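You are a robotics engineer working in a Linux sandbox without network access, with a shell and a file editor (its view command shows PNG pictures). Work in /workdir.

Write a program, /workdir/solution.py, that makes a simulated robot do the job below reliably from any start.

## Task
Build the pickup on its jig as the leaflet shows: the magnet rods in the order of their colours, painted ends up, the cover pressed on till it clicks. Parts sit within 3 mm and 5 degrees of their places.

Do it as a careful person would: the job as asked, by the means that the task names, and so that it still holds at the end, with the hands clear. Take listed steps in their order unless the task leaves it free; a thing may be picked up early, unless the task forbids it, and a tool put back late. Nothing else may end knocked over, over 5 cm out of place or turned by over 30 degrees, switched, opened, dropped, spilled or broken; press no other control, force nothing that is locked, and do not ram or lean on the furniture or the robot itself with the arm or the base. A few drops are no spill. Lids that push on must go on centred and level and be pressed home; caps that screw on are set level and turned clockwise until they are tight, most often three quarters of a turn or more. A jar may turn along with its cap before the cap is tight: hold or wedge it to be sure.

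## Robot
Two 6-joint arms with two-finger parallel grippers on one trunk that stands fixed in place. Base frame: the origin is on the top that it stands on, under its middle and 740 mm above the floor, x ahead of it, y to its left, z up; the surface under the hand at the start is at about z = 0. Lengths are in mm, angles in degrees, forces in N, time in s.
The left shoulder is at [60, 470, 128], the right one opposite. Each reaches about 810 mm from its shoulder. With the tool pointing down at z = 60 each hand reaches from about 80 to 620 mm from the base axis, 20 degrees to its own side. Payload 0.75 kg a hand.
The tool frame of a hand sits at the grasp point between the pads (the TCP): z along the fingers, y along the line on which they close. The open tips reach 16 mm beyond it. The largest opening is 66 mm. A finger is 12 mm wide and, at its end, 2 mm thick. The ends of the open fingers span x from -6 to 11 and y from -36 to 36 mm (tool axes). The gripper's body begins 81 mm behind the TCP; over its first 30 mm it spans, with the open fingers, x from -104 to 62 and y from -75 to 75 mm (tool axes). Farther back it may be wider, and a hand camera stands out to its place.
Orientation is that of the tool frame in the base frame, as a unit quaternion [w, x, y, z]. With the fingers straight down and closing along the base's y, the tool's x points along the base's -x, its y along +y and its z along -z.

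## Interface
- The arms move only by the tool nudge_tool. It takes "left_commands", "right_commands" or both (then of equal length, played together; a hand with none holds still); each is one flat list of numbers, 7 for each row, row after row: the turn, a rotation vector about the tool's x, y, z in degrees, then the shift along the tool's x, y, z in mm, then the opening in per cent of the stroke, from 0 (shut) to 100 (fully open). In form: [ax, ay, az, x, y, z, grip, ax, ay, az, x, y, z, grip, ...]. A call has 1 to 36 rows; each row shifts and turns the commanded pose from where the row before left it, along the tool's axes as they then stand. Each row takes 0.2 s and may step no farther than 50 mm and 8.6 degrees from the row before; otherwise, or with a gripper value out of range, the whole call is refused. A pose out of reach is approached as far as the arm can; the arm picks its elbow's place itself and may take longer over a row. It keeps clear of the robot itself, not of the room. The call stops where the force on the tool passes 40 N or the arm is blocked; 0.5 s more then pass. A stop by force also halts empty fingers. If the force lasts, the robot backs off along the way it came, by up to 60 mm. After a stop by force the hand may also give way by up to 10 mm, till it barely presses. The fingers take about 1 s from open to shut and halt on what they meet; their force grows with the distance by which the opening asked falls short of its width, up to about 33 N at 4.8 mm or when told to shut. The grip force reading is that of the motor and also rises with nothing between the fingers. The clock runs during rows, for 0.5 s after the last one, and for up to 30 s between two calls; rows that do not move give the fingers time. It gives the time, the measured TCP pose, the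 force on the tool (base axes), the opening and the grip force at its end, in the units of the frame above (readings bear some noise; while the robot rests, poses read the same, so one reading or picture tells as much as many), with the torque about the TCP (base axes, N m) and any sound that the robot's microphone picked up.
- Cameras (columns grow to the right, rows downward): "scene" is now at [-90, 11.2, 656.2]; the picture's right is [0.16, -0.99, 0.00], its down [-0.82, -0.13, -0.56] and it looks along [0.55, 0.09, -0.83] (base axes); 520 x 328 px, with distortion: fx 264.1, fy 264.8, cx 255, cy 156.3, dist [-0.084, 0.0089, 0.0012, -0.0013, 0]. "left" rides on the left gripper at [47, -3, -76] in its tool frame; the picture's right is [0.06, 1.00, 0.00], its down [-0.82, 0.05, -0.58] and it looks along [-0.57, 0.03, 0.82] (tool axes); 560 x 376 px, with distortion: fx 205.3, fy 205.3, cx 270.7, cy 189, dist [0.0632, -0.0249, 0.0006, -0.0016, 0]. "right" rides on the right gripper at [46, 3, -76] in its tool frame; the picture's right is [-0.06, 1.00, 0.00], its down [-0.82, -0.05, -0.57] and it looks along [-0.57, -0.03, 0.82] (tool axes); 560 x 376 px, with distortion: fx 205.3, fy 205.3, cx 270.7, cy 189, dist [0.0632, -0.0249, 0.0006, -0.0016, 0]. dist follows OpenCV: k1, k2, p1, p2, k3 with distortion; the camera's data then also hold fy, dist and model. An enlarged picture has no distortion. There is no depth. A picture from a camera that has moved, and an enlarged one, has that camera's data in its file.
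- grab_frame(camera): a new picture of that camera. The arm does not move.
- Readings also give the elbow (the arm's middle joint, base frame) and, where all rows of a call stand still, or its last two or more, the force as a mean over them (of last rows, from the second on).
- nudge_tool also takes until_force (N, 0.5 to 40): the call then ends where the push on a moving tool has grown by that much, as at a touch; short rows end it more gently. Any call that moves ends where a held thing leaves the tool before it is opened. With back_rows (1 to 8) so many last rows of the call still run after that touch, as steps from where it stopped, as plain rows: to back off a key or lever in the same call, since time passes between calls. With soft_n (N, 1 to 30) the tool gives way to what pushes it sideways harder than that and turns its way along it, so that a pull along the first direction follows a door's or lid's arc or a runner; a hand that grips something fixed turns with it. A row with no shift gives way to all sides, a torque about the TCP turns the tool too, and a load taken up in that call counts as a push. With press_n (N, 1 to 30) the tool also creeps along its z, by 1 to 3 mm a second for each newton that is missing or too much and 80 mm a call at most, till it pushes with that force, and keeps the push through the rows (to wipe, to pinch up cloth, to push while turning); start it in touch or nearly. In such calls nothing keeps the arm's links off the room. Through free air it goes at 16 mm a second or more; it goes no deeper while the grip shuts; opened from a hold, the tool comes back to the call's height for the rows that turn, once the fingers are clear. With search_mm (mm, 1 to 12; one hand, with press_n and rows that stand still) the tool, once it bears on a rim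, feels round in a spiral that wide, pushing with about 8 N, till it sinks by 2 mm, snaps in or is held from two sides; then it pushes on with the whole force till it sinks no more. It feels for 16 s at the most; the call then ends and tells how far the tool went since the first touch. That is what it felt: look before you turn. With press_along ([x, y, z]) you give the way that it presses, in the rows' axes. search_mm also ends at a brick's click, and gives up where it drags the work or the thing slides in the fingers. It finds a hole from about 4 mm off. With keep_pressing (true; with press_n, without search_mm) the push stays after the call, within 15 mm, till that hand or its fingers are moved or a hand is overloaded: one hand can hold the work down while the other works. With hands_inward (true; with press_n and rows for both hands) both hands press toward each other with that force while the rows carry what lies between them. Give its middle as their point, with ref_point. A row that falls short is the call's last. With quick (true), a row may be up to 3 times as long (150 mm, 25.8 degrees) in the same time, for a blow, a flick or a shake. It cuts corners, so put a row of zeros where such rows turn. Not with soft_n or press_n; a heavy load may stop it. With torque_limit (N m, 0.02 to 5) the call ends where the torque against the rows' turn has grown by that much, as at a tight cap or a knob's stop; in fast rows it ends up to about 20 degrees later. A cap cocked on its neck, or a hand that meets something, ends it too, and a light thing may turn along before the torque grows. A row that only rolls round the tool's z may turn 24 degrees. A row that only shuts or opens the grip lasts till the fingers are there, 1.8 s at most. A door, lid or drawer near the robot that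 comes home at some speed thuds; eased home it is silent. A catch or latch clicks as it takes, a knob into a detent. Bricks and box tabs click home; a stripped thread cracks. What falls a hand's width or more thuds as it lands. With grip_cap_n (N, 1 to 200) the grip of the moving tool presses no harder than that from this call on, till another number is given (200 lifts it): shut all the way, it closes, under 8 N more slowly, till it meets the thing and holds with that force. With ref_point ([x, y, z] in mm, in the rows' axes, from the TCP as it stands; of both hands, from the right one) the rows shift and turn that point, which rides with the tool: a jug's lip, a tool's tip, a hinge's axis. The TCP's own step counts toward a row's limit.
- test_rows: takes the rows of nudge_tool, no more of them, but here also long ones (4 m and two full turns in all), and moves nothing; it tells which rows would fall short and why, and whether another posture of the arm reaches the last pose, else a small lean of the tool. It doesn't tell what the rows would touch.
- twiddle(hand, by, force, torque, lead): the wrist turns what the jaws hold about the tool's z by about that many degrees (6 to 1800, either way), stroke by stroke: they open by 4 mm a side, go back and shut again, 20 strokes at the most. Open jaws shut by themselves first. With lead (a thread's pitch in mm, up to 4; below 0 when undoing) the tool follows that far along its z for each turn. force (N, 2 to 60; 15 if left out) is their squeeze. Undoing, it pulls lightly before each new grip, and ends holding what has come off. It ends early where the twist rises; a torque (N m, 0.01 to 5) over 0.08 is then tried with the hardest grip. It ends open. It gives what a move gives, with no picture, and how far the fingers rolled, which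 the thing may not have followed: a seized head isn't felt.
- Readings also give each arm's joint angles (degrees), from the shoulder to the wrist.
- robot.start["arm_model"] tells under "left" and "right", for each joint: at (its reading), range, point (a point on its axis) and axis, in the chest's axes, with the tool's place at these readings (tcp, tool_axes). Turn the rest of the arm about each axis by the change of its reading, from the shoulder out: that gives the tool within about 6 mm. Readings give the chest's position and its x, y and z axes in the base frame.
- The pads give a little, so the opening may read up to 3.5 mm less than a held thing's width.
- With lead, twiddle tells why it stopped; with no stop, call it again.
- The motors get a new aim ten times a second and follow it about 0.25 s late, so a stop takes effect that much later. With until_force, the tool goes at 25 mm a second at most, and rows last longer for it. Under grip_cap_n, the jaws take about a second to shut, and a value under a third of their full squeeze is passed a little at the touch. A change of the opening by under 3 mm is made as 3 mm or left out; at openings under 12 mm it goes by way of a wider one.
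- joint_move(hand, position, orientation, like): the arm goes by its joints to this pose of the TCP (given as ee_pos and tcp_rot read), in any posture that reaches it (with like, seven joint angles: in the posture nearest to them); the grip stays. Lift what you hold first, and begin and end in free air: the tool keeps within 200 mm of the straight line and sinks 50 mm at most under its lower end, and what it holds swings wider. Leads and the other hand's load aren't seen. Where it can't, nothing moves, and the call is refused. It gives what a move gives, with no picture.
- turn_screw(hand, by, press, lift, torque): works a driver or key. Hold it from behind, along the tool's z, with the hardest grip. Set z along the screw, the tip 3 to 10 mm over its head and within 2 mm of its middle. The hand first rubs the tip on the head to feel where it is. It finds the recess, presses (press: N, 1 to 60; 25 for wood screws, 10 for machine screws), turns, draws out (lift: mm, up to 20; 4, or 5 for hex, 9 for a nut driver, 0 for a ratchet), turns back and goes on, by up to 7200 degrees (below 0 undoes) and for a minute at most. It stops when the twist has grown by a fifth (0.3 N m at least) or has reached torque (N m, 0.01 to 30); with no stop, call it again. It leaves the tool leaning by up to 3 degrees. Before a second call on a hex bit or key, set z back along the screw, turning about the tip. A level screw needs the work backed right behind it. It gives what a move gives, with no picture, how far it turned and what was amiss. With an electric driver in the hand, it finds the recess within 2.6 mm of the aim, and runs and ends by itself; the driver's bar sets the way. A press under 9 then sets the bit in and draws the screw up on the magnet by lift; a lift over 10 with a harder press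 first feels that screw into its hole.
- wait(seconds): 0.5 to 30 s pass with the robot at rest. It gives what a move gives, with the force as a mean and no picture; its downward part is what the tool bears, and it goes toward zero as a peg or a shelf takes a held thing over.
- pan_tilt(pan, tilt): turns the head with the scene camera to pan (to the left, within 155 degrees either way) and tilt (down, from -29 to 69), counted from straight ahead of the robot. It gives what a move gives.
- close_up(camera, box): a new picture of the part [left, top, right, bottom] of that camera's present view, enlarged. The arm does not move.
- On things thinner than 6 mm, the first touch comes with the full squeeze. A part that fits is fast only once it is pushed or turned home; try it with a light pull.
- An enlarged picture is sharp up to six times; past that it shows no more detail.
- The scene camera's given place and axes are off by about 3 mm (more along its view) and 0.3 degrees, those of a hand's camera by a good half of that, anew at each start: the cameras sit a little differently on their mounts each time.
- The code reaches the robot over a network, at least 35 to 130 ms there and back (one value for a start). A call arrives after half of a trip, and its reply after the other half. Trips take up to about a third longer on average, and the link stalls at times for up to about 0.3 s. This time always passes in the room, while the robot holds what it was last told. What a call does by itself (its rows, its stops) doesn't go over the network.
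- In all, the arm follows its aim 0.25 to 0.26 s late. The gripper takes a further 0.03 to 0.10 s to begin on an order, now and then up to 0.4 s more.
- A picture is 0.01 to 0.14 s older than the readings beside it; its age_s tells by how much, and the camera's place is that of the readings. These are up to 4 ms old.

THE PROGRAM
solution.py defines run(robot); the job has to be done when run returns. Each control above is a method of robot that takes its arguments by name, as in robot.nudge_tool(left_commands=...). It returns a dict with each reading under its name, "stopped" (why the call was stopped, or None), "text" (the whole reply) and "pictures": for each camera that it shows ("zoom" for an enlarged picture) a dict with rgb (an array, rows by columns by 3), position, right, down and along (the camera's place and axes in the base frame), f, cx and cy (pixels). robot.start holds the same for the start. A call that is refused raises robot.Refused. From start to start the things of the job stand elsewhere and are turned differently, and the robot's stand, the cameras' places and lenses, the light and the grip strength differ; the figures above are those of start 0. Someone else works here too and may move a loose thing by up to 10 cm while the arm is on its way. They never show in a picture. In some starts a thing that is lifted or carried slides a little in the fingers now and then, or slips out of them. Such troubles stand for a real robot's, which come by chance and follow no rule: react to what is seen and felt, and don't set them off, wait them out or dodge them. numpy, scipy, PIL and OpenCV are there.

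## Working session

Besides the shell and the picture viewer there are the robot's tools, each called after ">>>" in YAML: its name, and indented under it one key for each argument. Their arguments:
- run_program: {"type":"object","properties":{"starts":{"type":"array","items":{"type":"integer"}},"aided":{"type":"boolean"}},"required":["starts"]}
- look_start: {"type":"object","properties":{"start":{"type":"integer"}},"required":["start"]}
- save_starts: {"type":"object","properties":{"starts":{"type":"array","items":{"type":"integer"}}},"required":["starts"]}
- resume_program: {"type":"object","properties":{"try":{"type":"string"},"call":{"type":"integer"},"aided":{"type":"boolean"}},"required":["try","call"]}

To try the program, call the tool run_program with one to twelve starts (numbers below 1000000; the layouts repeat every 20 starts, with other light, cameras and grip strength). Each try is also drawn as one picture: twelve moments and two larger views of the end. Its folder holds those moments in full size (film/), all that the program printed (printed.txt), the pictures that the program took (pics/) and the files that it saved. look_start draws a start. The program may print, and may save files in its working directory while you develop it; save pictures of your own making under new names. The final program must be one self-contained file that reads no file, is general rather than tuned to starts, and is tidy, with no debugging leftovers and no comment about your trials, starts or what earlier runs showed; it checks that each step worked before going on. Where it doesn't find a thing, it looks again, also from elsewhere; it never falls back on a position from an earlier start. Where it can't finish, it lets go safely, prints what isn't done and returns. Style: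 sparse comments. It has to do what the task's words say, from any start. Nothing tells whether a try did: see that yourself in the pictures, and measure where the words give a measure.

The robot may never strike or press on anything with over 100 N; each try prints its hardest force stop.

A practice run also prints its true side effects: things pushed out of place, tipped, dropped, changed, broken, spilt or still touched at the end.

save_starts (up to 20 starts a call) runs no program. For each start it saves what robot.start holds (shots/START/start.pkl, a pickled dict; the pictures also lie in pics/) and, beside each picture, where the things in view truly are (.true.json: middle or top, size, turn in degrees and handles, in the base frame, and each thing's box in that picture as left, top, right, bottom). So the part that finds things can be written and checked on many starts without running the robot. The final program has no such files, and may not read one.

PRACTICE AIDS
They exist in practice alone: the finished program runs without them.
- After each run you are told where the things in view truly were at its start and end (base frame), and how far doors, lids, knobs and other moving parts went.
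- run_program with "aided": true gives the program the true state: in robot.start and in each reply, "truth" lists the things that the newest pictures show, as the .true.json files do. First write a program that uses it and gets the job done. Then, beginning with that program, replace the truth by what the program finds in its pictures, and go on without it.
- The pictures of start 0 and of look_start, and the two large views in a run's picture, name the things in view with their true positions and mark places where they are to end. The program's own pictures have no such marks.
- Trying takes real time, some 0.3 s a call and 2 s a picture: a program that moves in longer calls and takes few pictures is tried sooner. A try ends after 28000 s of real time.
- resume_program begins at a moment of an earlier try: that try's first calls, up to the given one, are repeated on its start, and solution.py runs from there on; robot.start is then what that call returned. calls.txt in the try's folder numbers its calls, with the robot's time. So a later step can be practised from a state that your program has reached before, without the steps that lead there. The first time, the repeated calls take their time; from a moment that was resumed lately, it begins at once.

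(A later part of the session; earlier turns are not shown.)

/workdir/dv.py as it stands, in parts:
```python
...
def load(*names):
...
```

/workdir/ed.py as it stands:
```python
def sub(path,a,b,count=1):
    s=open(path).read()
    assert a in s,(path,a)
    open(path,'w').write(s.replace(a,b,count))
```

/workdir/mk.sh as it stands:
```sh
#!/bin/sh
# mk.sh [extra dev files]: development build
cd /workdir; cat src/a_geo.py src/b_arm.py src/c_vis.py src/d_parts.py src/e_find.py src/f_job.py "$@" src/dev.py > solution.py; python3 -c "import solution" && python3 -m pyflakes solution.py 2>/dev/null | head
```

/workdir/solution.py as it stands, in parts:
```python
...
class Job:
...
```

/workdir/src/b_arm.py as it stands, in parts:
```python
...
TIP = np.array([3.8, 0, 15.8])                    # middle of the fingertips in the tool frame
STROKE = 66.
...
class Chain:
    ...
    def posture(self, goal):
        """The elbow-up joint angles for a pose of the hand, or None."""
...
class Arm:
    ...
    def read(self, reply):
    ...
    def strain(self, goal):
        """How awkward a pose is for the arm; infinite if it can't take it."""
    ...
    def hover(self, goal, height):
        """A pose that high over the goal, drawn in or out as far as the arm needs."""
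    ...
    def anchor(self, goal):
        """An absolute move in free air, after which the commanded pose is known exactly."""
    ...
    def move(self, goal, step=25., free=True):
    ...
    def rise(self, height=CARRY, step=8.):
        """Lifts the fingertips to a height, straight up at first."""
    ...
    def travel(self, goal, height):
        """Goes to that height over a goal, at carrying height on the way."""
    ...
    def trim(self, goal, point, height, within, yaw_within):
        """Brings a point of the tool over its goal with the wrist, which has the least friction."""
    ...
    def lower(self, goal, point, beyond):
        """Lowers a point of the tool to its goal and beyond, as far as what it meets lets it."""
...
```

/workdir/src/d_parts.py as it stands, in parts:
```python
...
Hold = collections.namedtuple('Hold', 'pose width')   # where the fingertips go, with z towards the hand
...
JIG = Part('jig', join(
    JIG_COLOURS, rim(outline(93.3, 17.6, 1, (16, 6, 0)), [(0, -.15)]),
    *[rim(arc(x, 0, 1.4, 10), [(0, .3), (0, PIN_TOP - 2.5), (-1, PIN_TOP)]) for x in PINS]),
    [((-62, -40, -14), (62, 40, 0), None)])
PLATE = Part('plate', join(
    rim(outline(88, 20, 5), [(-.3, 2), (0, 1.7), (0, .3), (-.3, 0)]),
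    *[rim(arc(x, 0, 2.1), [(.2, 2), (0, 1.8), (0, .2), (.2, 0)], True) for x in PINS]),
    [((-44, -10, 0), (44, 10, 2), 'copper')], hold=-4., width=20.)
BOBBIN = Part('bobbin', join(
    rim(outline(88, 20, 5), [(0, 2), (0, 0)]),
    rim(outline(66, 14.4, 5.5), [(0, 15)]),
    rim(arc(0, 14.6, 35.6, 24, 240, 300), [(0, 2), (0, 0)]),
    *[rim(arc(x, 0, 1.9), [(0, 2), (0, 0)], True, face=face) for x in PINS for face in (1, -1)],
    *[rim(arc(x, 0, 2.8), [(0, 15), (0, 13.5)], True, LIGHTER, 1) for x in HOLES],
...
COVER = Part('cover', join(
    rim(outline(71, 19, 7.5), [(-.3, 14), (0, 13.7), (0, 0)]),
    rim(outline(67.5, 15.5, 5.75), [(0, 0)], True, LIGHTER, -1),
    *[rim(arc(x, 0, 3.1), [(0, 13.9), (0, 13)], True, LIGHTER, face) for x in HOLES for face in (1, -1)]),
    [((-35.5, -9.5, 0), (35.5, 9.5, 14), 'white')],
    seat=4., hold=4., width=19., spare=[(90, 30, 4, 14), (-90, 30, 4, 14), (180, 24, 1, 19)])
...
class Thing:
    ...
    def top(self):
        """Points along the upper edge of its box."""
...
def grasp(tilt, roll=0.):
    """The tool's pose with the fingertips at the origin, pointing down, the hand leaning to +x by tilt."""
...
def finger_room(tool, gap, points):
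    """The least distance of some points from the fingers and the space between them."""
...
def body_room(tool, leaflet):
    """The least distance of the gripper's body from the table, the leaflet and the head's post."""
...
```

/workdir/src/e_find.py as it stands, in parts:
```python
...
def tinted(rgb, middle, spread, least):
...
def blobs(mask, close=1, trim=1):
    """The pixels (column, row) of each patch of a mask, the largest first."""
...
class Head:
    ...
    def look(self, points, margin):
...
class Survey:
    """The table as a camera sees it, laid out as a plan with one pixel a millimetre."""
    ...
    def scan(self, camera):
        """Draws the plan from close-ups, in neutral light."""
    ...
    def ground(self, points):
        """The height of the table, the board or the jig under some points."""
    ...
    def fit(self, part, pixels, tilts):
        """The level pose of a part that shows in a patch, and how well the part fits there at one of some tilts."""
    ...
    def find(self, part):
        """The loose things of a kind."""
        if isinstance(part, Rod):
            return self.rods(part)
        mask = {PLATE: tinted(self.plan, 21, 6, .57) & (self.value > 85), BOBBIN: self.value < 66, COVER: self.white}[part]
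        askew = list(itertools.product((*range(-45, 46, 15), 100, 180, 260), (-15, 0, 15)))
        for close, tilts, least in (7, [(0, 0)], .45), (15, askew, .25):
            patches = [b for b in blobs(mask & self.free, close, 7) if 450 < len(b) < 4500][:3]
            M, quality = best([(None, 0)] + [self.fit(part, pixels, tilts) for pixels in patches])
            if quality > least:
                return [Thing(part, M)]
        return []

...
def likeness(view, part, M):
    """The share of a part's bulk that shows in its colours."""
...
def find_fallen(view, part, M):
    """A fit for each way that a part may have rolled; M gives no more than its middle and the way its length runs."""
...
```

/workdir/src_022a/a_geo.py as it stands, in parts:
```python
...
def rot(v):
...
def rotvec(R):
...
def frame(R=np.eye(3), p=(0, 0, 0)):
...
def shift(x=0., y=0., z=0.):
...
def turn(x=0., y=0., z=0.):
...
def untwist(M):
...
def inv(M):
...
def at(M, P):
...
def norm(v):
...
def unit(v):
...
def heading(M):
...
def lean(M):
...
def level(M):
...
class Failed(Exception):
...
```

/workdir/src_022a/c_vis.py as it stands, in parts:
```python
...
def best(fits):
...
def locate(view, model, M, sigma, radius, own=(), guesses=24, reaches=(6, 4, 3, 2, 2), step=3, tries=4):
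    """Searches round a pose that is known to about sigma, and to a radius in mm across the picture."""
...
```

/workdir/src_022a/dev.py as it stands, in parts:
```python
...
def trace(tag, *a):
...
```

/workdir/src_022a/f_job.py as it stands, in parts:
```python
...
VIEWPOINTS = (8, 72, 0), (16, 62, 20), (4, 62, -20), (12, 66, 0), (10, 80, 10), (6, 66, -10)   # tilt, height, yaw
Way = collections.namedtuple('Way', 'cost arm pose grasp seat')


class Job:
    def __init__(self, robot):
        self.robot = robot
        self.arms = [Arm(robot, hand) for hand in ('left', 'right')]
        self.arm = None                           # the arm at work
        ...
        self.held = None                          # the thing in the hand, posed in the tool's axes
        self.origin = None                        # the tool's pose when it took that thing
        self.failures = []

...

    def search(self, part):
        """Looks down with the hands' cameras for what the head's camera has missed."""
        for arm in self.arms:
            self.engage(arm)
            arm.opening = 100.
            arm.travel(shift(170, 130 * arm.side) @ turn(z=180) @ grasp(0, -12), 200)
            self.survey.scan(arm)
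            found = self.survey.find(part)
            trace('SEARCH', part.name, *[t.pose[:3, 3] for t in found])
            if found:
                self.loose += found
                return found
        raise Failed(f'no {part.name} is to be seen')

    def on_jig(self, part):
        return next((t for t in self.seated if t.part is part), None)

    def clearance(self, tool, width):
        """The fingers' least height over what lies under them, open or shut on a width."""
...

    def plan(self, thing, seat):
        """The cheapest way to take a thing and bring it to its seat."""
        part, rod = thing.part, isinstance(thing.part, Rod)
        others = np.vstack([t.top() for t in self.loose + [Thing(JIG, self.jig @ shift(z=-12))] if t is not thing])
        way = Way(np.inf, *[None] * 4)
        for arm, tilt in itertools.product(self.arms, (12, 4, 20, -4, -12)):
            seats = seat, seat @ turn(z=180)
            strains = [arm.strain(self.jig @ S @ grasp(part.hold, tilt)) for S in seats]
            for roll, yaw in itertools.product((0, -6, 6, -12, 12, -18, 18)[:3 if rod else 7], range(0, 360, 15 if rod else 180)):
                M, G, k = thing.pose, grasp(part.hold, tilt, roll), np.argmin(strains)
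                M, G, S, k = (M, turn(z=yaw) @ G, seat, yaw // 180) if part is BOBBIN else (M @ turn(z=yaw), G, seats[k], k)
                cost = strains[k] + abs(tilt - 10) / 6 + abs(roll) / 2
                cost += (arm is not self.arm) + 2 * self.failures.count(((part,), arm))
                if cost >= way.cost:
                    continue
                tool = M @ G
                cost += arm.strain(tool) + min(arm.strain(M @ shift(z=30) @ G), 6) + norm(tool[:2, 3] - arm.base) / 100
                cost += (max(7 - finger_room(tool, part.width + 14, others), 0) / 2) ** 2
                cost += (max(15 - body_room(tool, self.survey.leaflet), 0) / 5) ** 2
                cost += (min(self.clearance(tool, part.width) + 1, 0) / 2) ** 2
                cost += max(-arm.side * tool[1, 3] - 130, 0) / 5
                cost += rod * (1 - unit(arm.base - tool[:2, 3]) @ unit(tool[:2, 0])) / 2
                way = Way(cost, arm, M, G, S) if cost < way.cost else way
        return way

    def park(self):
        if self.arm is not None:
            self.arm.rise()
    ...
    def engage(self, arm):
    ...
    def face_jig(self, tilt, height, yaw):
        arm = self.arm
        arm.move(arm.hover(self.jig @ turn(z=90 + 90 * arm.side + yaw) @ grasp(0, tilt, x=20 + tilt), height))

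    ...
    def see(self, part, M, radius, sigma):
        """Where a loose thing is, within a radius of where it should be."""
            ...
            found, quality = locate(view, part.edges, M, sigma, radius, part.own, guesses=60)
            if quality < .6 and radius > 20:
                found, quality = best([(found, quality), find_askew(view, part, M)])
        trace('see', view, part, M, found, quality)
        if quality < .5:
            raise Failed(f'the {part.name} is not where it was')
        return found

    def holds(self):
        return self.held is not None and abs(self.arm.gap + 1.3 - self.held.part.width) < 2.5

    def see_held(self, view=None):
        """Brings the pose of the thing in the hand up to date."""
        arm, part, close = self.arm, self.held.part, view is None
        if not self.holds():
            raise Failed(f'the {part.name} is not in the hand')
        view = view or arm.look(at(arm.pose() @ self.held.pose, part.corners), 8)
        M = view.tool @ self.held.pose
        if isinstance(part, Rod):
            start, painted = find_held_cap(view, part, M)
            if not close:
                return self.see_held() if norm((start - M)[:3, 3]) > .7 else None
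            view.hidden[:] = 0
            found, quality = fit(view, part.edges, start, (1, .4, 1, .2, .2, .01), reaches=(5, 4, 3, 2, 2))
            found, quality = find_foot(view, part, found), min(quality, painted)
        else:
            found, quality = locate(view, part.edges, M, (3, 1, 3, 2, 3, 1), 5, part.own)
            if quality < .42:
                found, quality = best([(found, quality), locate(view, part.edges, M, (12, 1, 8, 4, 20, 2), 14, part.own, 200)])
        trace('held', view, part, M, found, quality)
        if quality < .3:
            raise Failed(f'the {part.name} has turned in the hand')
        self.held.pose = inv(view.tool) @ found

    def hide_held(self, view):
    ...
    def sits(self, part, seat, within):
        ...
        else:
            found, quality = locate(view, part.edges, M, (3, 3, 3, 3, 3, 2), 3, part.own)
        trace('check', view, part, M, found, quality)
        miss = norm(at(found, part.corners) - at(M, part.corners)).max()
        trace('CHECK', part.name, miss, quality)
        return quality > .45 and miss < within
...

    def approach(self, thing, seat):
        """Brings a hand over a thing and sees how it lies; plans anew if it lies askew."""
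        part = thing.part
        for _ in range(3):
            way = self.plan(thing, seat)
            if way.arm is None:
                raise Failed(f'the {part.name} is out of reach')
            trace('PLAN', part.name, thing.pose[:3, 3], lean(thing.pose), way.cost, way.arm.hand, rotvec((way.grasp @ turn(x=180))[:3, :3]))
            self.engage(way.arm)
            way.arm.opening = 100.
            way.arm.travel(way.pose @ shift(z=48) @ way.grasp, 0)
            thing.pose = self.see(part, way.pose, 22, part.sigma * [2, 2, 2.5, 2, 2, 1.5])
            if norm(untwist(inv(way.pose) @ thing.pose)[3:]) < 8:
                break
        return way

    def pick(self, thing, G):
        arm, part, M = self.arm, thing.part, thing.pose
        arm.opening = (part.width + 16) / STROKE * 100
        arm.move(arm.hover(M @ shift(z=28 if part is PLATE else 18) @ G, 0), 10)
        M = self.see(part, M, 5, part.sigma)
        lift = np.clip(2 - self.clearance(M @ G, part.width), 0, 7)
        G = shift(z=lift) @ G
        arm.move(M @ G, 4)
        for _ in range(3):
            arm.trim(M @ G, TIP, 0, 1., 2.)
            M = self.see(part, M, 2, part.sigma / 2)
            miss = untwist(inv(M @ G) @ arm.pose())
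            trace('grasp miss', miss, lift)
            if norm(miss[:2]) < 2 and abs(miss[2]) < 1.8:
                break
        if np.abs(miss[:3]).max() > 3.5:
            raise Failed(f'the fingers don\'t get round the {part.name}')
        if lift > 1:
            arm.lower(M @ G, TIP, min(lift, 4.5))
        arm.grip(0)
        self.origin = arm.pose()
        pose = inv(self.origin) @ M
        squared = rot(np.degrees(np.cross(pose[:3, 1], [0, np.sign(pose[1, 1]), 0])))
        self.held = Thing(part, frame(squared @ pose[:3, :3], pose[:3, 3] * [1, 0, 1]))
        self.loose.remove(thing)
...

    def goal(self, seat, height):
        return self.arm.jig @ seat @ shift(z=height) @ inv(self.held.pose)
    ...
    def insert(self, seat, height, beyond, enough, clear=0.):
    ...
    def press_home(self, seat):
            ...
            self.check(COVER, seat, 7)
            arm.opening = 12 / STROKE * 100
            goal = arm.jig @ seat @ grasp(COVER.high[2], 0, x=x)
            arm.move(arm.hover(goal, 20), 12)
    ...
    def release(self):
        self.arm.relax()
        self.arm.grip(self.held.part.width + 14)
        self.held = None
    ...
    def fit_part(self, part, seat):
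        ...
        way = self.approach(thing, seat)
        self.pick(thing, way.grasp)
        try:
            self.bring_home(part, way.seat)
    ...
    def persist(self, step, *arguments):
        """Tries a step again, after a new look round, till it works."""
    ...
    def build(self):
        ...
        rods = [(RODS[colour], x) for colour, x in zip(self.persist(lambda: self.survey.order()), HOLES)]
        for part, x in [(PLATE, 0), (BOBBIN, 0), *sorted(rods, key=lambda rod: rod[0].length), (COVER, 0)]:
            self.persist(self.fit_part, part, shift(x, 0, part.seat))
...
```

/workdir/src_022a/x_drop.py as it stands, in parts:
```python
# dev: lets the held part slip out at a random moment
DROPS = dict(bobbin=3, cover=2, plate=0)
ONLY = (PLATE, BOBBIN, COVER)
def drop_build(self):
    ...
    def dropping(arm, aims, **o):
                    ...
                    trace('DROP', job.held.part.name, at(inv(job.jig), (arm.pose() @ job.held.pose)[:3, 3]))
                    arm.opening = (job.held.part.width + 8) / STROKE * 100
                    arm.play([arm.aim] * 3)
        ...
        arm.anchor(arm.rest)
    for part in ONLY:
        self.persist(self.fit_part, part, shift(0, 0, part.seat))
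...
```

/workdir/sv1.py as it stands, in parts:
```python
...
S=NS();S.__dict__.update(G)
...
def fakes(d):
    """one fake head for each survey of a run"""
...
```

```bash
cd /workdir && cat > /tmp/t.py <<'E'
import sys; sys.path.insert(0,'/workdir')
from sv1 import *
d='runs/021_start19';F=fakes(d)
s0=S.Survey(S.Head(F[0],56),350,None,[]);s=S.Survey(S.Head(F[2],56),350,s0.jig,[S.Thing(S.PLATE,np.eye(4))])
r,c=int(530-223),int(350+16)
a=s.plan[r-70:r+90,c-90:c+90].clip(0,255).astype(np.uint8);m=(s.value<66)[r-70:r+90,c-90:c+90]
b=a.copy();b[m]=(255,0,255)
cv2.imwrite('/tmp/a.png',cv2.resize(np.hstack([a,b]),None,fx=3,fy=3)[...,::-1])
E
python3 /tmp/t.py
```

```text
(no output)
```

View /tmp/a.png

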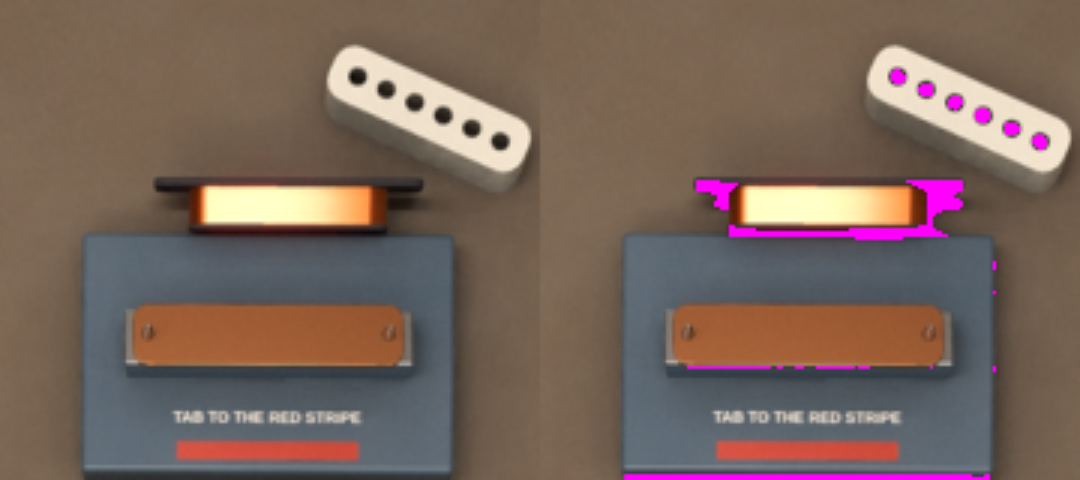

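```bash
cd /workdir && python3 - <<'E'
from ed import sub
sub('src/e_find.py',"""        mask = {PLATE: tinted(self.plan, 21, 6, .57) & (self.value > 85), BOBBIN: self.value < 66, COVER: self.white}[part]
        askew = list(itertools.product((*range(-45, 46, 15), 100, 180, 260), (-15, 0, 15)))
        for close, tilts, least in (7, [(0, 0)], .45), (15, askew, .25):
            patches = [b for b in blobs(mask & self.free, close, 7) if 450 < len(b) < 4500][:3]
""","""        copper = tinted(self.plan, 21, 6, .57) & (self.value > 85)
        askew = list(itertools.product((*range(-45, 46, 15), 100, 180, 260), (-15, 0, 15)))
        for dark, close, tilts, least in (66, 7, [(0, 0)], .45), (66, 15, askew, .4), (76, 21, askew, .25):
            mask = {PLATE: copper, BOBBIN: self.value < dark, COVER: self.white}[part]
            patches = [b for b in blobs(mask & self.free, close, 7) if 450 < len(b) < 4500][:3]
""")
E
OMP_NUM_THREADS=1 python3 sv2.py 'runs/021_start19'; OMP_NUM_THREADS=1 python3 sv2.py 'runs/021_start[45]'
```

```text
start19 120 bobbin 109 [(array([  2., -29.,  -6.]), 0)] [0.4]
start19 158 bobbin 109 [(array([  2., -26.,  -6.]), 0)] [0.51]
start19 196 bobbin 109 [(array([  1., -29.,  -6.]), -1)] [0.4]
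start4 99 bobbin 40 [(array([-1.,  3., -8.]), 1)] [0.45]
start4 145 bobbin 180 [(array([ 5.,  2., -0.]), 0)] [0.43, 0.43]
start4 166 bobbin 180 [(array([ 5.,  2., -0.]), 0)] [0.41, 0.43]
start5 76 bobbin 26 [(array([  3.,   7., -14.]), 5)] [0.35, 0.43]
start5 245 cover 180 [(array([-10.,   2.,   0.]), 0)] [0.53]
start5 273 cover 180 [(array([-10.,   2.,   0.]), 0)] [0.53]
start5 301 cover 180 [(array([-10.,   2.,   0.]), 0)] [0.54]
```

```bash
cd /workdir && python3 - <<'E'
from ed import sub
sub('src/e_find.py',"""        askew = list(itertools.product((*range""","""        light = cv2.morphologyEx(self.white.astype(np.uint8), cv2.MORPH_CLOSE, np.ones((9, 9))) > 0
        askew = list(itertools.product((*range""")
sub('src/e_find.py',"BOBBIN: self.value < dark,","BOBBIN: (self.value < dark) & ~light,")
E
OMP_NUM_THREADS=1 python3 sv2.py 'runs/021_start19' & OMP_NUM_THREADS=1 python3 sv2.py 'runs/021_start[79]'; wait
```

```text
start19 120 bobbin 109 [(array([  2., -29.,  -6.]), 0)] [0.4]
start19 158 bobbin 109 [(array([  2., -26.,  -6.]), 0)] [0.51]
start19 196 bobbin 109 [(array([  1., -29.,  -6.]), -1)] [0.4]
start7 3 cover 23 [(array([-2., -4.,  2.]), 0)] [0.35, 0.88]
start7 85 bobbin 5 [(array([ 1., -2., -4.]), 3)] [0.59]
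start7 85 cover 23 [(array([ 4., -0., -7.]), 1)] [0.41, 0.83]
start7 132 bobbin 103 [(array([-4., -2., -6.]), 1)] [0.2, 0.65]
start7 132 cover 23 [(array([ 4., -0., -7.]), 1)] [0.42, 0.88]
start7 154 bobbin 103 [(array([ 2., -2., -6.]), 1)] [0.19, 0.75]
start7 154 cover 23 [(array([ 4., -0., -7.]), 1)] [0.38, 0.84]
start7 176 bobbin 103 [(array([-4., -2., -6.]), 1)] [0.25, 0.65]
start7 176 cover 23 [(array([ 4., -0., -7.]), 1)] [0.42, 0.85]
start9 82 bobbin 103 [(array([ 2., -2., -6.]), -1)] [0.26, 0.67]
start9 103 bobbin 103 [(array([ 1., -2., -6.]), -1)] [0.25, 0.69]
start9 124 bobbin 103 [(array([ 1., -2., -6.]), -1)] [0.23, 0.71]
start9 145 bobbin 103 [(array([ 1., -2., -6.]), -1)] [0.24, 0.7]
```

```bash
cd /workdir && cat > /tmp/t.py <<'E'
import sys; sys.path.insert(0,'/workdir')
from sv1 import *
d='runs/021_start19';F=fakes(d)
s0=S.Survey(S.Head(F[0],56),350,None,[]);s=S.Survey(S.Head(F[2],56),350,s0.jig,[S.Thing(S.PLATE,np.eye(4))])
r,c=int(530-223),int(350+16)
light = cv2.morphologyEx(s.white.astype(np.uint8), cv2.MORPH_CLOSE, np.ones((9, 9))) > 0
out=[]
for dark,close in (66,15),(76,21),(85,15):
    a=s.plan.clip(0,255).astype(np.uint8)
    B=S.blobs((s.value<dark)&~light&s.free,close,7)
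    print([(len(b),b.mean(0).round()) for b in B[:5]])
    for b in B: b=b.astype(int);a[b[:,1],b[:,0]]=a[b[:,1],b[:,0]]//2+np.array([127,0,127],np.uint8)
    out.append(a[r-70:r+90,c-90:c+90])
cv2.imwrite('/tmp/a.png',cv2.resize(np.hstack(out),None,fx=2,fy=2)[...,::-1])
E
python3 /tmp/t.py
```

```text
[(198, array([409., 305.])), (45, array([335., 300.]))]
[(661, array([401., 307.])), (371, array([419., 355.])), (261, array([338., 306.])), (57, array([580., 337.])), (33, array([423., 395.]))]
[(884, array([404., 303.])), (374, array([420., 353.])), (251, array([336., 306.])), (114, array([480., 396.])), (66, array([580., 339.]))]
```

View /tmp/a.png

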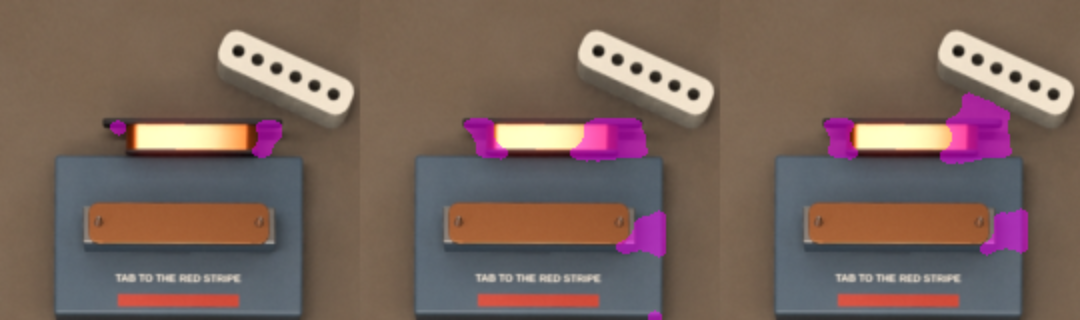

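```bash
cd /workdir && python3 - <<'E'
from ed import sub
s=open('src/e_find.py').read()
a=s.index("        copper = tinted(");b=s.index("            M, quality = best([(None, 0)]")
s=s[:a]+"""        mask = {PLATE: tinted(self.plan, 21, 6, .57) & (self.value > 85), BOBBIN: self.value < 66, COVER: self.white}[part]
        askew = list(itertools.product((*range(-45, 46, 15), 100, 180, 260), (-15, 0, 15)))
        for close, tilts, least in (7, [(0, 0)], .45), (15, askew, .3):
            patches = [b for b in blobs(mask & self.free, close, 7) if 450 < len(b) < 4500][:3]
"""+s[b:]
open('src/e_find.py','w').write(s)

f='src/f_job.py'
sub(f,"""Way = collections.namedtuple('Way', 'cost arm pose grasp seat')
""",'''

class Way(collections.namedtuple('Way', 'cost arm pose hold grasp seat')):
    """How a thing is taken and where it goes."""

    def tool(self, pose, height=0.):
        return pose @ self.hold.pose @ shift(z=height) @ self.grasp
''')
s=open(f).read()
a=s.index("    def search(");b=s.index("    def on_jig(")
s=s[:a]+'''    def search(self, part):
        """Looks down with the hands' cameras for what the head's camera has missed."""
        for arm, x in itertools.product(self.arms, (150, 290)):
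            self.engage(arm)
            arm.opening = STROKE
            arm.travel(shift(x, 130 * arm.side) @ turn(z=180) @ grasp(0), 200)
            self.survey.scan(arm)
            found = self.survey.find(part)
            trace('SEARCH', part.name, *[t.pose[:3, 3] for t in found])
            if found:
                self.loose += found
                return found
        raise Failed(f'no {part.name} is to be seen')

'''+s[b:]
a=s.index("    def plan(");b=s.index("    def park(")
s=s[:a]+'''    def plan(self, thing, seat):
        """The cheapest way to take a thing and bring it to its seat."""
        part, rod = thing.part, isinstance(thing.part, Rod)
        others = np.vstack([t.top() for t in self.loose + [Thing(JIG, self.jig @ shift(z=-12))] if t is not thing])
        seats = [seat @ turn(z=yaw) for yaw in part.turns if yaw % 180 == 0]
        holds = part.holds if lean(thing.pose) < 62 else part.spare
        way = Way(np.inf, *[None] * 5)
        for arm, tilt, hold in itertools.product(self.arms, (12, 4, 20, -4, -12), holds):
            strains = [arm.strain(self.jig @ S @ hold.pose @ grasp(tilt)) if holds is part.holds else 0 for S in seats]
            for roll, yaw in itertools.product((0, -6, 6, -12, 12, -18, 18)[:3 if rod else 7], part.turns):
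                M, G = thing.pose @ turn(z=yaw), grasp(tilt, roll)
                cost = min(strains) + abs(tilt - 10) / 6 + abs(roll) / 2
                cost += (arm is not self.arm) + 2 * self.failures.count(((part,), arm))
                if cost >= way.cost or lean(M @ hold.pose) > 62:
                    continue
                tool, over = M @ hold.pose @ G, M @ hold.pose @ shift(z=30) @ G
                cost += arm.strain(tool) + min(arm.strain(over), 6) + norm(tool[:2, 3] - arm.base) / 100
                cost += (max(7 - finger_room(tool, hold.width + 14, others), 0) / 2) ** 2
                cost += (max(15 - body_room(tool, self.survey.leaflet), 0) / 5) ** 2
                cost += (min(self.clearance(tool, hold.width) + 1, 0) / 2) ** 2
                cost += max(-arm.side * tool[1, 3] - 130, 0) / 5
                cost += rod * (1 - unit(arm.base - tool[:2, 3]) @ unit(tool[:2, 0])) / 2
                way = Way(cost, arm, M, hold, G, seats[np.argmin(strains)]) if cost < way.cost else way
        return way

'''+s[b:]
open(f,'w').write(s)
sub(f,"@ grasp(0, tilt, x=20 + tilt), height))","@ shift(20 + tilt) @ grasp(tilt), height))")
sub(f,"""        arm.opening = 100.
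        for viewpoint""","""        arm.opening = STROKE
        for viewpoint""")
sub(f,"""            if quality < .6 and radius > 20:
                found, quality = best([(found, quality), find_askew(view, part, M)])
        trace('see', view, part, M, found, quality)
        if quality < .5:
            raise Failed(f'the {part.name} is not where it was')
        return found
""",'''        trace('see', view, part, M, found, quality)
        if radius > 20 and part.spare and (lean(found) > 20 or quality * self.likely(view, part, found) < .58):
            return self.see_fallen(part, M)
        if quality < .5:
            raise Failed(f'the {part.name} is not where it was')
        return found

    def likely(self, view, part, M):
        """Near 1 for a pose that shows the part's colours and lies on what is under it, rather than in it."""
        points = at(M, part.solids.reshape(-1, 3) * [.8, .6, 1])
        sunk = max((self.survey.ground(points) - points[:, 2]).max() - 5, 0)
        return min(likeness(view, part, M) / .8, 1) / (1 + (sunk / 6) ** 2)

    def see_fallen(self, part, M):
        """Where a thing is that may have fallen over: the pose that fits best in views from both sides."""
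        arm, views, middle = self.arm, [], shift(*at(M, part.middle))
        tool = arm.pose()
        for roll in (-16, 16):
            arm.move(arm.hover(middle @ turn(*roll * level(tool)[:3, 0]) @ inv(middle) @ tool, 4), 14)
            views.append(arm.look(at(M, part.corners), 28))
        scored = [(M, 0)]
        for pose in (pose for view in views for pose, quality in find_fallen(view, part, M) if quality > .4):
            fits = [fit(view, part.edges, pose, (1.5, 1.5, 1.5, 2, 2, 1), part.own, (6, 4, 3, 2, 2)) for view in views]
            scored.append((fits[1][0], np.prod([quality * self.likely(view, part, P) for view, (P, quality) in zip(views, fits)])))
        found, score = best(scored)
        for view in views: trace('fallen', view, part, M, found, score)
        trace('FALLEN', at(found, part.middle), *['%.0f:%.2f' % (lean(P), q) for P, q in sorted(scored, key=lambda p: -p[1])[:6]])
        if score < .25:
            raise Failed(f'the {part.name} is not where it was')
        return found
''')
sub(f,"abs(self.arm.gap + 1.3 - self.held.part.width) < 2.5","abs(self.arm.gap + 1.3 - self.span) < 2.5")
sub(f,"""        self.origin = None                        # the tool's pose when it took that thing
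""","""        self.span, self.origin = 0., None         # its width between the fingers, and where it can be put back
""")
sub(f,"""            found, quality = locate(view, part.edges, M, (3, 3, 3, 3, 3, 2), 3, part.own)
""","""            found, quality = locate(view, part.edges, M, (3, 3, 3, 3, 3, 2), 3, part.own)
            trace('like', likeness(view, part, found))
            quality *= part is not COVER or likeness(view, part, found) > .5
""")
s=open(f).read()
a=s.index("    def approach(");b=s.index("    def goal(")
s=s[:a]+'''    def approach(self, thing, seat):
        """Brings a hand over a thing and sees how it lies; plans anew if it lies askew."""
        part = thing.part
        for _ in range(3):
            way = self.plan(thing, seat)
            if way.cost > 70:
                raise Failed(f'the fingers can\\'t get at the {part.name}')
            trace('PLAN', part.name, thing.pose[:3, 3], lean(thing.pose), way.cost, way.arm.hand, rotvec((way.grasp @ turn(x=180))[:3, :3]))
            self.engage(way.arm)
            way.arm.opening = STROKE
            way.arm.travel(way.tool(way.pose, 48), 0)
            thing.pose = self.see(part, way.pose, 22, part.sigma * [2, 2, 2.5, 2, 2, 1.5])
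            if norm(untwist(inv(way.pose) @ thing.pose)[3:]) < 8:
                return way
        raise Failed(f'it can\\'t be made out how the {part.name} lies')

    def pick(self, thing, way):
        arm, part, M = self.arm, thing.part, thing.pose
        upright = lean(way.hold.pose) < 1         # a fallen thing shows too few edges from here
        arm.opening = way.hold.width + 16
        arm.move(arm.hover(way.tool(M, 28 if part is PLATE else 18), 0), 10)
        M = self.see(part, M, 5, part.sigma) if upright else M
        lift = np.clip(2 - self.clearance(way.tool(M), way.hold.width), 0, 7)
        arm.move(way.tool(M, lift), 4)
        for _ in range(3):
            arm.trim(way.tool(M, lift), TIP, 0, 1., 2.)
            M = self.see(part, M, 2, part.sigma / 2) if upright else M
            miss = untwist(inv(way.tool(M, lift)) @ arm.pose())
            trace('grasp miss', miss, lift)
            if norm(miss[:2]) < 2 and abs(miss[2]) < 1.8:
                break
        if np.abs(miss[:3]).max() > 3.5:
            raise Failed(f'the fingers don\\'t get round the {part.name}')
        if lift > 1:
            arm.lower(way.tool(M, lift), TIP, min(lift, 4.5))
        self.take(Thing(part, M), way.hold)
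        self.origin = arm.pose()
        self.loose.remove(thing)
        arm.rise()
        if upright:
            self.see_held()

    def take(self, thing, hold):
        """Shuts the fingers, which square a thing up and bring it to their middle."""
        self.arm.grip(0)
        trace('gap', self.arm.gap)
        pose = inv(self.arm.pose()) @ thing.pose @ hold.pose
        squared = rot(np.degrees(np.cross(pose[:3, 1], [0, -1, 0]))) @ pose[:3, :3]
        self.held, self.span = Thing(thing.part, frame(squared, pose[:3, 3] * [1, 0, 1]) @ inv(hold.pose)), hold.width

    def plan_hand_over(self, taker, seat):
        """Where in the air a fallen thing is offered, and how the other hand takes it."""
        part, ways = self.held.part, []
        end = np.sign(inv(self.held.pose)[0, 3])
        for yaw, roll, back, tilt in itertools.product((0, 180), range(-105, 106, 15), (0, 180), (4, 12)):
            M, hold = shift(260, 0, 220) @ turn(z=yaw) @ turn(x=roll), part.holds[0]
            hold = hold._replace(pose=shift(-4 * end) @ turn(z=back) @ hold.pose)
            for S in [seat @ turn(z=a) for a in part.turns]:
                cost = self.arm.strain(M @ inv(self.held.pose)) + 5 * taker.strain(self.jig @ S @ hold.pose @ grasp(tilt))
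                cost += sum(taker.strain(M @ hold.pose @ shift(z=z) @ grasp(tilt)) for z in (0, 60)) / 2 + abs(tilt - 10) / 6
                ways.append(Way(cost, taker, M, hold, grasp(tilt), S))
        return min(ways, key=lambda way: way.cost)

    def hand_over(self, seat):
        """Passes a thing that was picked up on its side or back to the other hand, which takes it the right way."""
        giver, taker = self.arms if self.arm is self.arms[0] else self.arms[::-1]
        part, grip = self.held.part, (self.held, self.span)
        way = self.plan_hand_over(taker, seat)
        trace('HANDOVER', way.cost, rotvec(way.pose[:3, :3]), giver.chain.posture(way.pose @ inv(self.held.pose)), taker.chain.posture(way.tool(way.pose)))
        if way.cost == np.inf or taker.jig is None or not self.holds():
            raise Failed(f'the {part.name} can\\'t be turned over')
        lay = self.origin @ self.held.pose
        giver.rise(160)
        giver.anchor(way.pose @ inv(self.held.pose))
        full, empty = giver, taker
        try:
            self.arm, taker.opening, M = taker, way.hold.width + 24, giver.pose() @ self.held.pose
            taker.anchor(way.tool(M, 60))
            for height, radius in (40, 14), (18, 5), (0, 3), (0, 2):
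                taker.move(way.tool(M, height), 6)
                M = self.see(part, M, radius, np.array([3, 3, 2, 2, 2, 2]) * radius ** .5)
            trace('miss', untwist(inv(way.tool(M)) @ taker.pose()))
            self.take(Thing(part, M), way.hold)
            if not self.holds():
                self.held, self.span = grip
                raise Failed(f'the other hand misses the {part.name}')
            full, empty = taker, giver
        finally:
            self.arm = full
            empty.grip(40)
            empty.move(empty.pose() @ shift(z=-60), 8)
            for arm in empty, full:
                arm.anchor(arm.rest)
        spots = [shift(*lay[:2, 3], self.survey.ground(lay[:3, 3])) @ turn(z=heading(lay) + yaw) for yaw in (0, 180)]
        self.origin = min((spot @ inv(self.held.pose) for spot in spots), key=taker.strain)
        self.see_held()
        return way

'''+s[b:]
open(f,'w').write(s)
sub(f,"""            arm.opening = 12 / STROKE * 100
            goal = arm.jig @ seat @ grasp(COVER.high[2], 0, x=x)""","""            arm.opening = 12
            goal = arm.jig @ seat @ shift(x, 0, COVER.high[2]) @ grasp(0)""")
sub(f,"self.arm.grip(self.held.part.width + 14)","self.arm.grip(self.span + 14)")
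sub(f,"""        self.pick(thing, way.grasp)
""","""        self.pick(thing, way)
        if lean(way.hold.pose) > 1:
            way = self.hand_over(seat)
""")
sub(f,"""        for part, x in [(PLATE, 0), (BOBBIN, 0)""","""        for arm in self.arms[::-1]:
            self.persist(self.engage, arm)
        for part, x in [(PLATE, 0), (BOBBIN, 0)""")
sub('src/x_drop.py',"(job.held.part.width + 8) / STROKE * 100","job.span + 8")
sub('src/x_drop.py',"""    for part in ONLY:""","""    for arm in self.arms[::-1]:
        self.persist(self.engage, arm)
    for part in ONLY:""")
E
./mk.sh src/x_drop.py; grep -n "grasp(" src/f_job.py | head -20; grep -n "\.width\|\.hold\b" src/*.py | grep -v x_
```

```text
45:            arm.travel(shift(x, 130 * arm.side) @ turn(z=180) @ grasp(0), 200)
70:            strains = [arm.strain(self.jig @ S @ hold.pose @ grasp(tilt)) if holds is part.holds else 0 for S in seats]
72:                M, G = thing.pose @ turn(z=yaw), grasp(tilt, roll)
106:        arm.move(arm.hover(self.jig @ turn(z=90 + 90 * arm.side + yaw) @ shift(20 + tilt) @ grasp(tilt), height))
334:                cost = self.arm.strain(M @ inv(self.held.pose)) + 5 * taker.strain(self.jig @ S @ hold.pose @ grasp(tilt))
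335:                cost += sum(taker.strain(M @ hold.pose @ shift(z=z) @ grasp(tilt)) for z in (0, 60)) / 2 + abs(tilt - 10) / 6
336:                ways.append(Way(cost, taker, M, hold, grasp(tilt), S))
422:            goal = arm.jig @ seat @ shift(x, 0, COVER.high[2]) @ grasp(0)
src/f_job.py:12:        return pose @ self.hold.pose @ shift(z=height) @ self.grasp
src/f_job.py:79:                cost += (max(7 - finger_room(tool, hold.width + 14, others), 0) / 2) ** 2
src/f_job.py:81:                cost += (min(self.clearance(tool, hold.width) + 1, 0) / 2) ** 2
src/f_job.py:294:        upright = lean(way.hold.pose) < 1         # a fallen thing shows too few edges from here
src/f_job.py:295:        arm.opening = way.hold.width + 16
src/f_job.py:298:        lift = np.clip(2 - self.clearance(way.tool(M), way.hold.width), 0, 7)
src/f_job.py:311:        self.take(Thing(part, M), way.hold)
src/f_job.py:324:        self.held, self.span = Thing(thing.part, frame(squared, pose[:3, 3] * [1, 0, 1]) @ inv(hold.pose)), hold.width
src/f_job.py:352:            self.arm, taker.opening, M = taker, way.hold.width + 24, giver.pose() @ self.held.pose
src/f_job.py:358:            self.take(Thing(part, M), way.hold)
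src/f_job.py:466:        if lean(way.hold.pose) > 1:
```

```bash
cd /workdir && cat > /tmp/t.py <<'E'
import sys; sys.path.insert(0,'/workdir')
from dv import *
import solution as S,time
class R: start=pickle.load(open('shots/0/start.pkl','rb'))
j=S.Job(R);j.jig=S.shift(225,-10,35)@S.turn(z=-90)
for part in S.BOBBIN,S.COVER:
  for g in 0,1:
    for h in part.spare:
        j.arm=j.arms[g];t=j.arms[1-g];j.held=S.Thing(part,S.inv(h.pose@S.grasp(8)));t0=time.time()
        w=j.plan_hand_over(t,S.shift(z=part.seat))
        print(part.name,g,S.rotvec(h.pose[:3,:3]).round(),'cost %.1f'%w.cost,S.rotvec(w.pose[:3,:3]).round(),j.arm.chain.posture(w.pose@S.inv(j.held.pose)).round(),t.chain.posture(w.tool(w.pose)).round(),'z',(w.tool(w.pose))[:3,2].round(1),'%.1fs'%(time.time()-t0))
print(j.arms[0].chain.range)
E
python3 /tmp/t.py
```

```text
bobbin 0 [90.  0.  0.] cost 2.0 [ -0. -69. 166.] [59.  5. 94. 23. 40. 50.] [60.  2. 98. 27. 41. 47.] z [ 0.1  0.7 -0.7] 1.3s
bobbin 0 [   0. -127.  127.] cost 1.0 [ -0. -23. 178.] [ 53.   2. 116.  98.  44. 156.] [69. 17. 66. -6. 78. 70.] z [ 0.2  0.3 -0.9] 1.3s
bobbin 0 [-90.  -0.  -0.] cost 0.3 [45.  0.  0.] [  58.    5.   94.   38.   51. -142.] [  52.    9.   90.   43.   59. -148.] z [-0.2  0.7 -0.7] 1.4s
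bobbin 0 [ -0. 127. 127.] cost 1.1 [45.  0.  0.] [59.  5. 94. 23. 40. 50.] [  53.    8.   91.   43.   58. -148.] z [-0.2  0.7 -0.7] 1.4s
bobbin 0 [180.   0.   0.] cost 0.3 [30.  0.  0.] [ 62.  46. 102. 155. 122. 102.] [  56.   15.   74.   28.   74. -131.] z [-0.2  0.5 -0.8] 1.5s
bobbin 0 [   0. -180.    0.] cost 0.3 [45.  0.  0.] [ 57.  37. 111. 164. 105. -71.] [  53.    8.   91.   43.   58. -148.] z [-0.2  0.7 -0.7] 1.4s
bobbin 1 [90.  0.  0.] cost 1.0 [-15.   0.   0.] [ 53.   2. 116.  98.  44. 156.] [69. 17. 66. -6. 78. 70.] z [ 0.2 -0.3 -0.9] 1.4s
bobbin 1 [   0. -127.  127.] cost 2.0 [-45.   0.   0.] [59.  5. 94. 23. 40. 50.] [60.  2. 98. 27. 41. 47.] z [ 0.1 -0.7 -0.7] 1.4s
bobbin 1 [-90.  -0.  -0.] cost 1.1 [  0.  69. 166.] [59.  5. 94. 23. 40. 50.] [  53.    8.   91.   43.   58. -148.] z [-0.2 -0.7 -0.7] 1.4s
bobbin 1 [ -0. 127. 127.] cost 0.3 [  0.  69. 166.] [  58.    5.   94.   38.   51. -142.] [  52.    9.   90.   43.   59. -148.] z [-0.2 -0.7 -0.7] 1.4s
bobbin 1 [180.   0.   0.] cost 0.3 [-30.   0.   0.] [ 62.  46. 103. 155. 122. 102.] [66.  7. 85.  1. 56. 69.] z [ 0.2 -0.5 -0.8] 1.4s
bobbin 1 [   0. -180.    0.] cost 0.3 [  0.  47. 174.] [ 62.  46. 103. 155. 122. 102.] [  56.   15.   73.   28.   74. -131.] z [-0.2 -0.5 -0.8] 1.4s
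cover 0 [90.  0.  0.] cost 1.1 [ -0. -69. 166.] [58.  6. 93. 23. 40. 49.] [  53.    8.   91.   43.   58. -148.] z [-0.2  0.7 -0.7] 2.7s
cover 0 [   0. -127.  127.] cost 0.3 [ -0. -69. 166.] [  59.    5.   94.   38.   51. -141.] [  52.    9.   90.   43.   59. -148.] z [-0.2  0.7 -0.7] 2.7s
cover 0 [-90.  -0.  -0.] cost 0.3 [45.  0.  0.] [  59.    5.   94.   38.   51. -141.] [  52.    9.   90.   43.   59. -148.] z [-0.2  0.7 -0.7] 2.8s
cover 0 [ -0. 127. 127.] cost 1.1 [45.  0.  0.] [58.  6. 93. 23. 40. 49.] [  53.    8.   91.   43.   58. -148.] z [-0.2  0.7 -0.7] 2.8s
cover 0 [180.   0.   0.] cost 0.3 [30.  0.  0.] [ 61.  46. 101. 155. 122. 103.] [  56.   15.   74.   28.   74. -131.] z [-0.2  0.5 -0.8] 2.9s
cover 0 [   0. -180.    0.] cost 0.3 [45.  0.  0.] [ 59.  37. 113. 165. 105. -72.] [  53.    8.   91.   43.   58. -148.] z [-0.2  0.7 -0.7] 2.9s
cover 1 [90.  0.  0.] cost 0.3 [-45.   0.   0.] [  59.    5.   94.   38.   51. -141.] [  52.    9.   90.   43.   59. -148.] z [-0.2 -0.7 -0.7] 2.7s
cover 1 [   0. -127.  127.] cost 1.1 [-45.   0.   0.] [58.  6. 94. 23. 40. 49.] [  53.    8.   91.   43.   58. -148.] z [-0.2 -0.7 -0.7] 2.8s
cover 1 [-90.  -0.  -0.] cost 1.1 [  0.  69. 166.] [58.  6. 94. 23. 40. 49.] [  53.    8.   91.   43.   58. -148.] z [-0.2 -0.7 -0.7] 2.8s
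cover 1 [ -0. 127. 127.] cost 0.3 [  0.  69. 166.] [  59.    5.   94.   38.   51. -141.] [  52.    9.   90.   43.   59. -148.] z [-0.2 -0.7 -0.7] 2.7s
cover 1 [180.   0.   0.] cost 0.3 [-90.  -0.  -0.] [ 53.   9. 122. 123.  58. 130.] [ 46.  12. 117. 113.  64. 135.] z [-0.2 -1.   0. ] 2.9s
cover 1 [   0. -180.    0.] cost 0.3 [-45.   0.   0.] [ 59.  37. 113. 165. 105. -72.] [  53.    8.   91.   43.   58. -148.] z [-0.2 -0.7 -0.7] 2.9s
[[-175.  175.]
 [-104.   70.]
 [   2.  178.]
 [-175.  175.]
 [-105.  126.]
 [-175.  175.]]
```

```bash
cd /workdir && python3 - <<'E'
from ed import sub
f='src/f_job.py'
sub(f,"range(-105, 106, 15), (0, 180), (4, 12)):","(-90, -45, 45, 90), (0, 180), (4, 12)):")
sub(f,"""                cost = self.arm.strain(M @ inv(self.held.pose)) + 5 * taker""","""                offer = M @ inv(self.held.pose)
                cost = self.arm.strain(offer) + 20 * (offer[2, 2] + 1) + 5 * taker""")
sub(f,"""                cost += sum(taker.strain(M @ hold.pose @ shift(z=z) @ grasp(tilt)) for z in (0, 60)) / 2 + abs(tilt - 10) / 6""","""                cost += sum(taker.strain(M @ hold.pose @ shift(z=z) @ grasp(tilt)) for z in (0, 60)) / 2 + 20 * (1 - M[2, 2])""")
E
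./mk.sh src/x_drop.py; python3 /tmp/t.py | head -12
```

```text
bobbin 0 [90.  0.  0.] cost 12.9 [ -0. -69. 166.] [59.  5. 94. 23. 40. 50.] [60.  2. 98. 27. 41. 47.] z [ 0.1  0.7 -0.7] 0.4s
bobbin 0 [   0. -127.  127.] cost 12.1 [ -0. -69. 166.] [  58.    5.   94.   38.   51. -142.] [58.  3. 97. 28. 42. 46.] z [ 0.1  0.7 -0.7] 0.4s
bobbin 0 [-90.  -0.  -0.] cost 11.9 [45.  0.  0.] [  58.    5.   94.   38.   51. -142.] [  52.    9.   90.   43.   59. -148.] z [-0.2  0.7 -0.7] 0.4s
bobbin 0 [ -0. 127. 127.] cost 12.6 [45.  0.  0.] [59.  5. 94. 23. 40. 50.] [  53.    8.   91.   43.   58. -148.] z [-0.2  0.7 -0.7] 0.4s
bobbin 0 [180.   0.   0.] cost 39.9 [45.  0.  0.] [ 59.  37. 113. 149. 110. 103.] [  52.    9.   90.   43.   59. -148.] z [-0.2  0.7 -0.7] 0.4s
bobbin 0 [   0. -180.    0.] cost 39.9 [45.  0.  0.] [ 57.  37. 111. 164. 105. -71.] [  53.    8.   91.   43.   58. -148.] z [-0.2  0.7 -0.7] 0.4s
bobbin 1 [90.  0.  0.] cost 12.1 [-45.   0.   0.] [  58.    5.   94.   38.   51. -142.] [58.  3. 97. 28. 42. 46.] z [ 0.1 -0.7 -0.7] 0.4s
bobbin 1 [   0. -127.  127.] cost 12.9 [-45.   0.   0.] [59.  5. 94. 23. 40. 50.] [60.  2. 98. 27. 41. 47.] z [ 0.1 -0.7 -0.7] 0.4s
bobbin 1 [-90.  -0.  -0.] cost 12.6 [  0.  69. 166.] [59.  5. 94. 23. 40. 50.] [  53.    8.   91.   43.   58. -148.] z [-0.2 -0.7 -0.7] 0.4s
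bobbin 1 [ -0. 127. 127.] cost 11.9 [  0.  69. 166.] [  58.    5.   94.   38.   51. -142.] [  52.    9.   90.   43.   59. -148.] z [-0.2 -0.7 -0.7] 0.4s
bobbin 1 [180.   0.   0.] cost 39.9 [  0.  69. 166.] [ 57.  37. 112. 164. 105. -71.] [  53.    8.   91.   43.   58. -148.] z [-0.2 -0.7 -0.7] 0.4s
bobbin 1 [   0. -180.    0.] cost 39.9 [  0.  69. 166.] [ 59.  37. 113. 150. 110. 103.] [  52.    9.   90.   43.   59. -148.] z [-0.2 -0.7 -0.7] 0.4s
```

```bash
cd /workdir && python3 - <<'E'
f='src/f_job.py'
s=open(f).read()
a=s.index("    def plan_hand_over(");b=s.index("    def hand_over(")
s=s[:a]+'''    def plan_hand_over(self, taker, seat):
        """Where in the air a fallen thing is offered, and how the other hand takes it; both hands lean alike."""
        part, G, ways = self.held.part, grasp(10), []
        aside = shift(-4 * np.sign(inv(self.held.pose)[0, 3]))
        for yaw, roll, back, S in itertools.product((0, 180), (-90, -45, 45, 90), (0, 180), [seat @ turn(z=a) for a in part.turns]):
            M = shift(260, 0, 220) @ turn(z=yaw) @ turn(x=roll)
            offer, hold = M @ inv(self.held.pose), Hold(aside @ turn(z=back) @ part.holds[0].pose, part.holds[0].width)
            cost = self.arm.strain(offer) + abs(180 - lean(offer) - lean(M)) + 5 * taker.strain(self.jig @ S @ hold.pose @ G)
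            ways.append(Way(cost + sum(taker.strain(M @ hold.pose @ shift(z=z) @ G) for z in (0, 60)), taker, M, hold, G, S))
        return min(ways, key=lambda way: way.cost)

'''+s[b:]
open(f,'w').write(s)
E
./mk.sh src/x_drop.py; python3 /tmp/t.py | head -12
```

```text
bobbin 0 [90.  0.  0.] cost 3.0 [ -0. -69. 166.] [59.  5. 94. 23. 40. 50.] [ 63.   0. 100.  16.  36.  57.] z [ 0.2  0.7 -0.7] 0.2s
bobbin 0 [   0. -127.  127.] cost 2.1 [ -0. -69. 166.] [  58.    5.   94.   38.   51. -142.] [62.  1. 99. 18. 36. 56.] z [ 0.2  0.7 -0.7] 0.2s
bobbin 0 [-90.  -0.  -0.] cost 0.6 [45.  0.  0.] [  58.    5.   94.   38.   51. -142.] [  53.    8.   91.   42.   57. -147.] z [-0.2  0.7 -0.7] 0.2s
bobbin 0 [ -0. 127. 127.] cost 1.3 [45.  0.  0.] [59.  5. 94. 23. 40. 50.] [  54.    7.   92.   42.   56. -146.] z [-0.2  0.7 -0.7] 0.2s
bobbin 0 [180.   0.   0.] cost 0.0 [90.  0.  0.] [ 54.   8. 123. 124.  57. 129.] [ 47.  11. 119. 116.  63. 134.] z [-0.2  1.  -0. ] 0.2s
bobbin 0 [   0. -180.    0.] cost 0.0 [90.  0.  0.] [ 52.   9. 121. 138.  49. -60.] [ 48.  10. 120. 116.  62. 133.] z [-0.2  1.  -0. ] 0.2s
bobbin 1 [90.  0.  0.] cost 2.1 [-45.   0.   0.] [  58.    5.   94.   38.   51. -142.] [62.  1. 99. 18. 36. 56.] z [ 0.2 -0.7 -0.7] 0.2s
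bobbin 1 [   0. -127.  127.] cost 3.0 [-45.   0.   0.] [59.  5. 94. 23. 40. 50.] [ 63.   0. 100.  16.  36.  57.] z [ 0.2 -0.7 -0.7] 0.2s
bobbin 1 [-90.  -0.  -0.] cost 1.3 [  0.  69. 166.] [59.  5. 94. 23. 40. 50.] [  54.    7.   92.   42.   56. -146.] z [-0.2 -0.7 -0.7] 0.2s
bobbin 1 [ -0. 127. 127.] cost 0.6 [  0.  69. 166.] [  58.    5.   94.   38.   51. -142.] [  53.    8.   91.   42.   57. -147.] z [-0.2 -0.7 -0.7] 0.2s
bobbin 1 [180.   0.   0.] cost 0.0 [  0. 127. 127.] [ 52.   9. 121. 138.  49. -60.] [ 48.  10. 120. 116.  62. 133.] z [-0.2 -1.   0. ] 0.2s
bobbin 1 [   0. -180.    0.] cost 0.0 [  0. 127. 127.] [ 54.   8. 123. 124.  57. 129.] [ 47.  11. 119. 115.  63. 134.] z [-0.2 -1.   0. ] 0.2s
```

```bash
cd /workdir && sed -i 's/DROPS = dict(bobbin=3, cover=2, plate=0)/DROPS = dict(bobbin=1, cover=1, plate=0)/' src/x_drop.py && ./mk.sh src/x_drop.py
```

```text
(no output)
```

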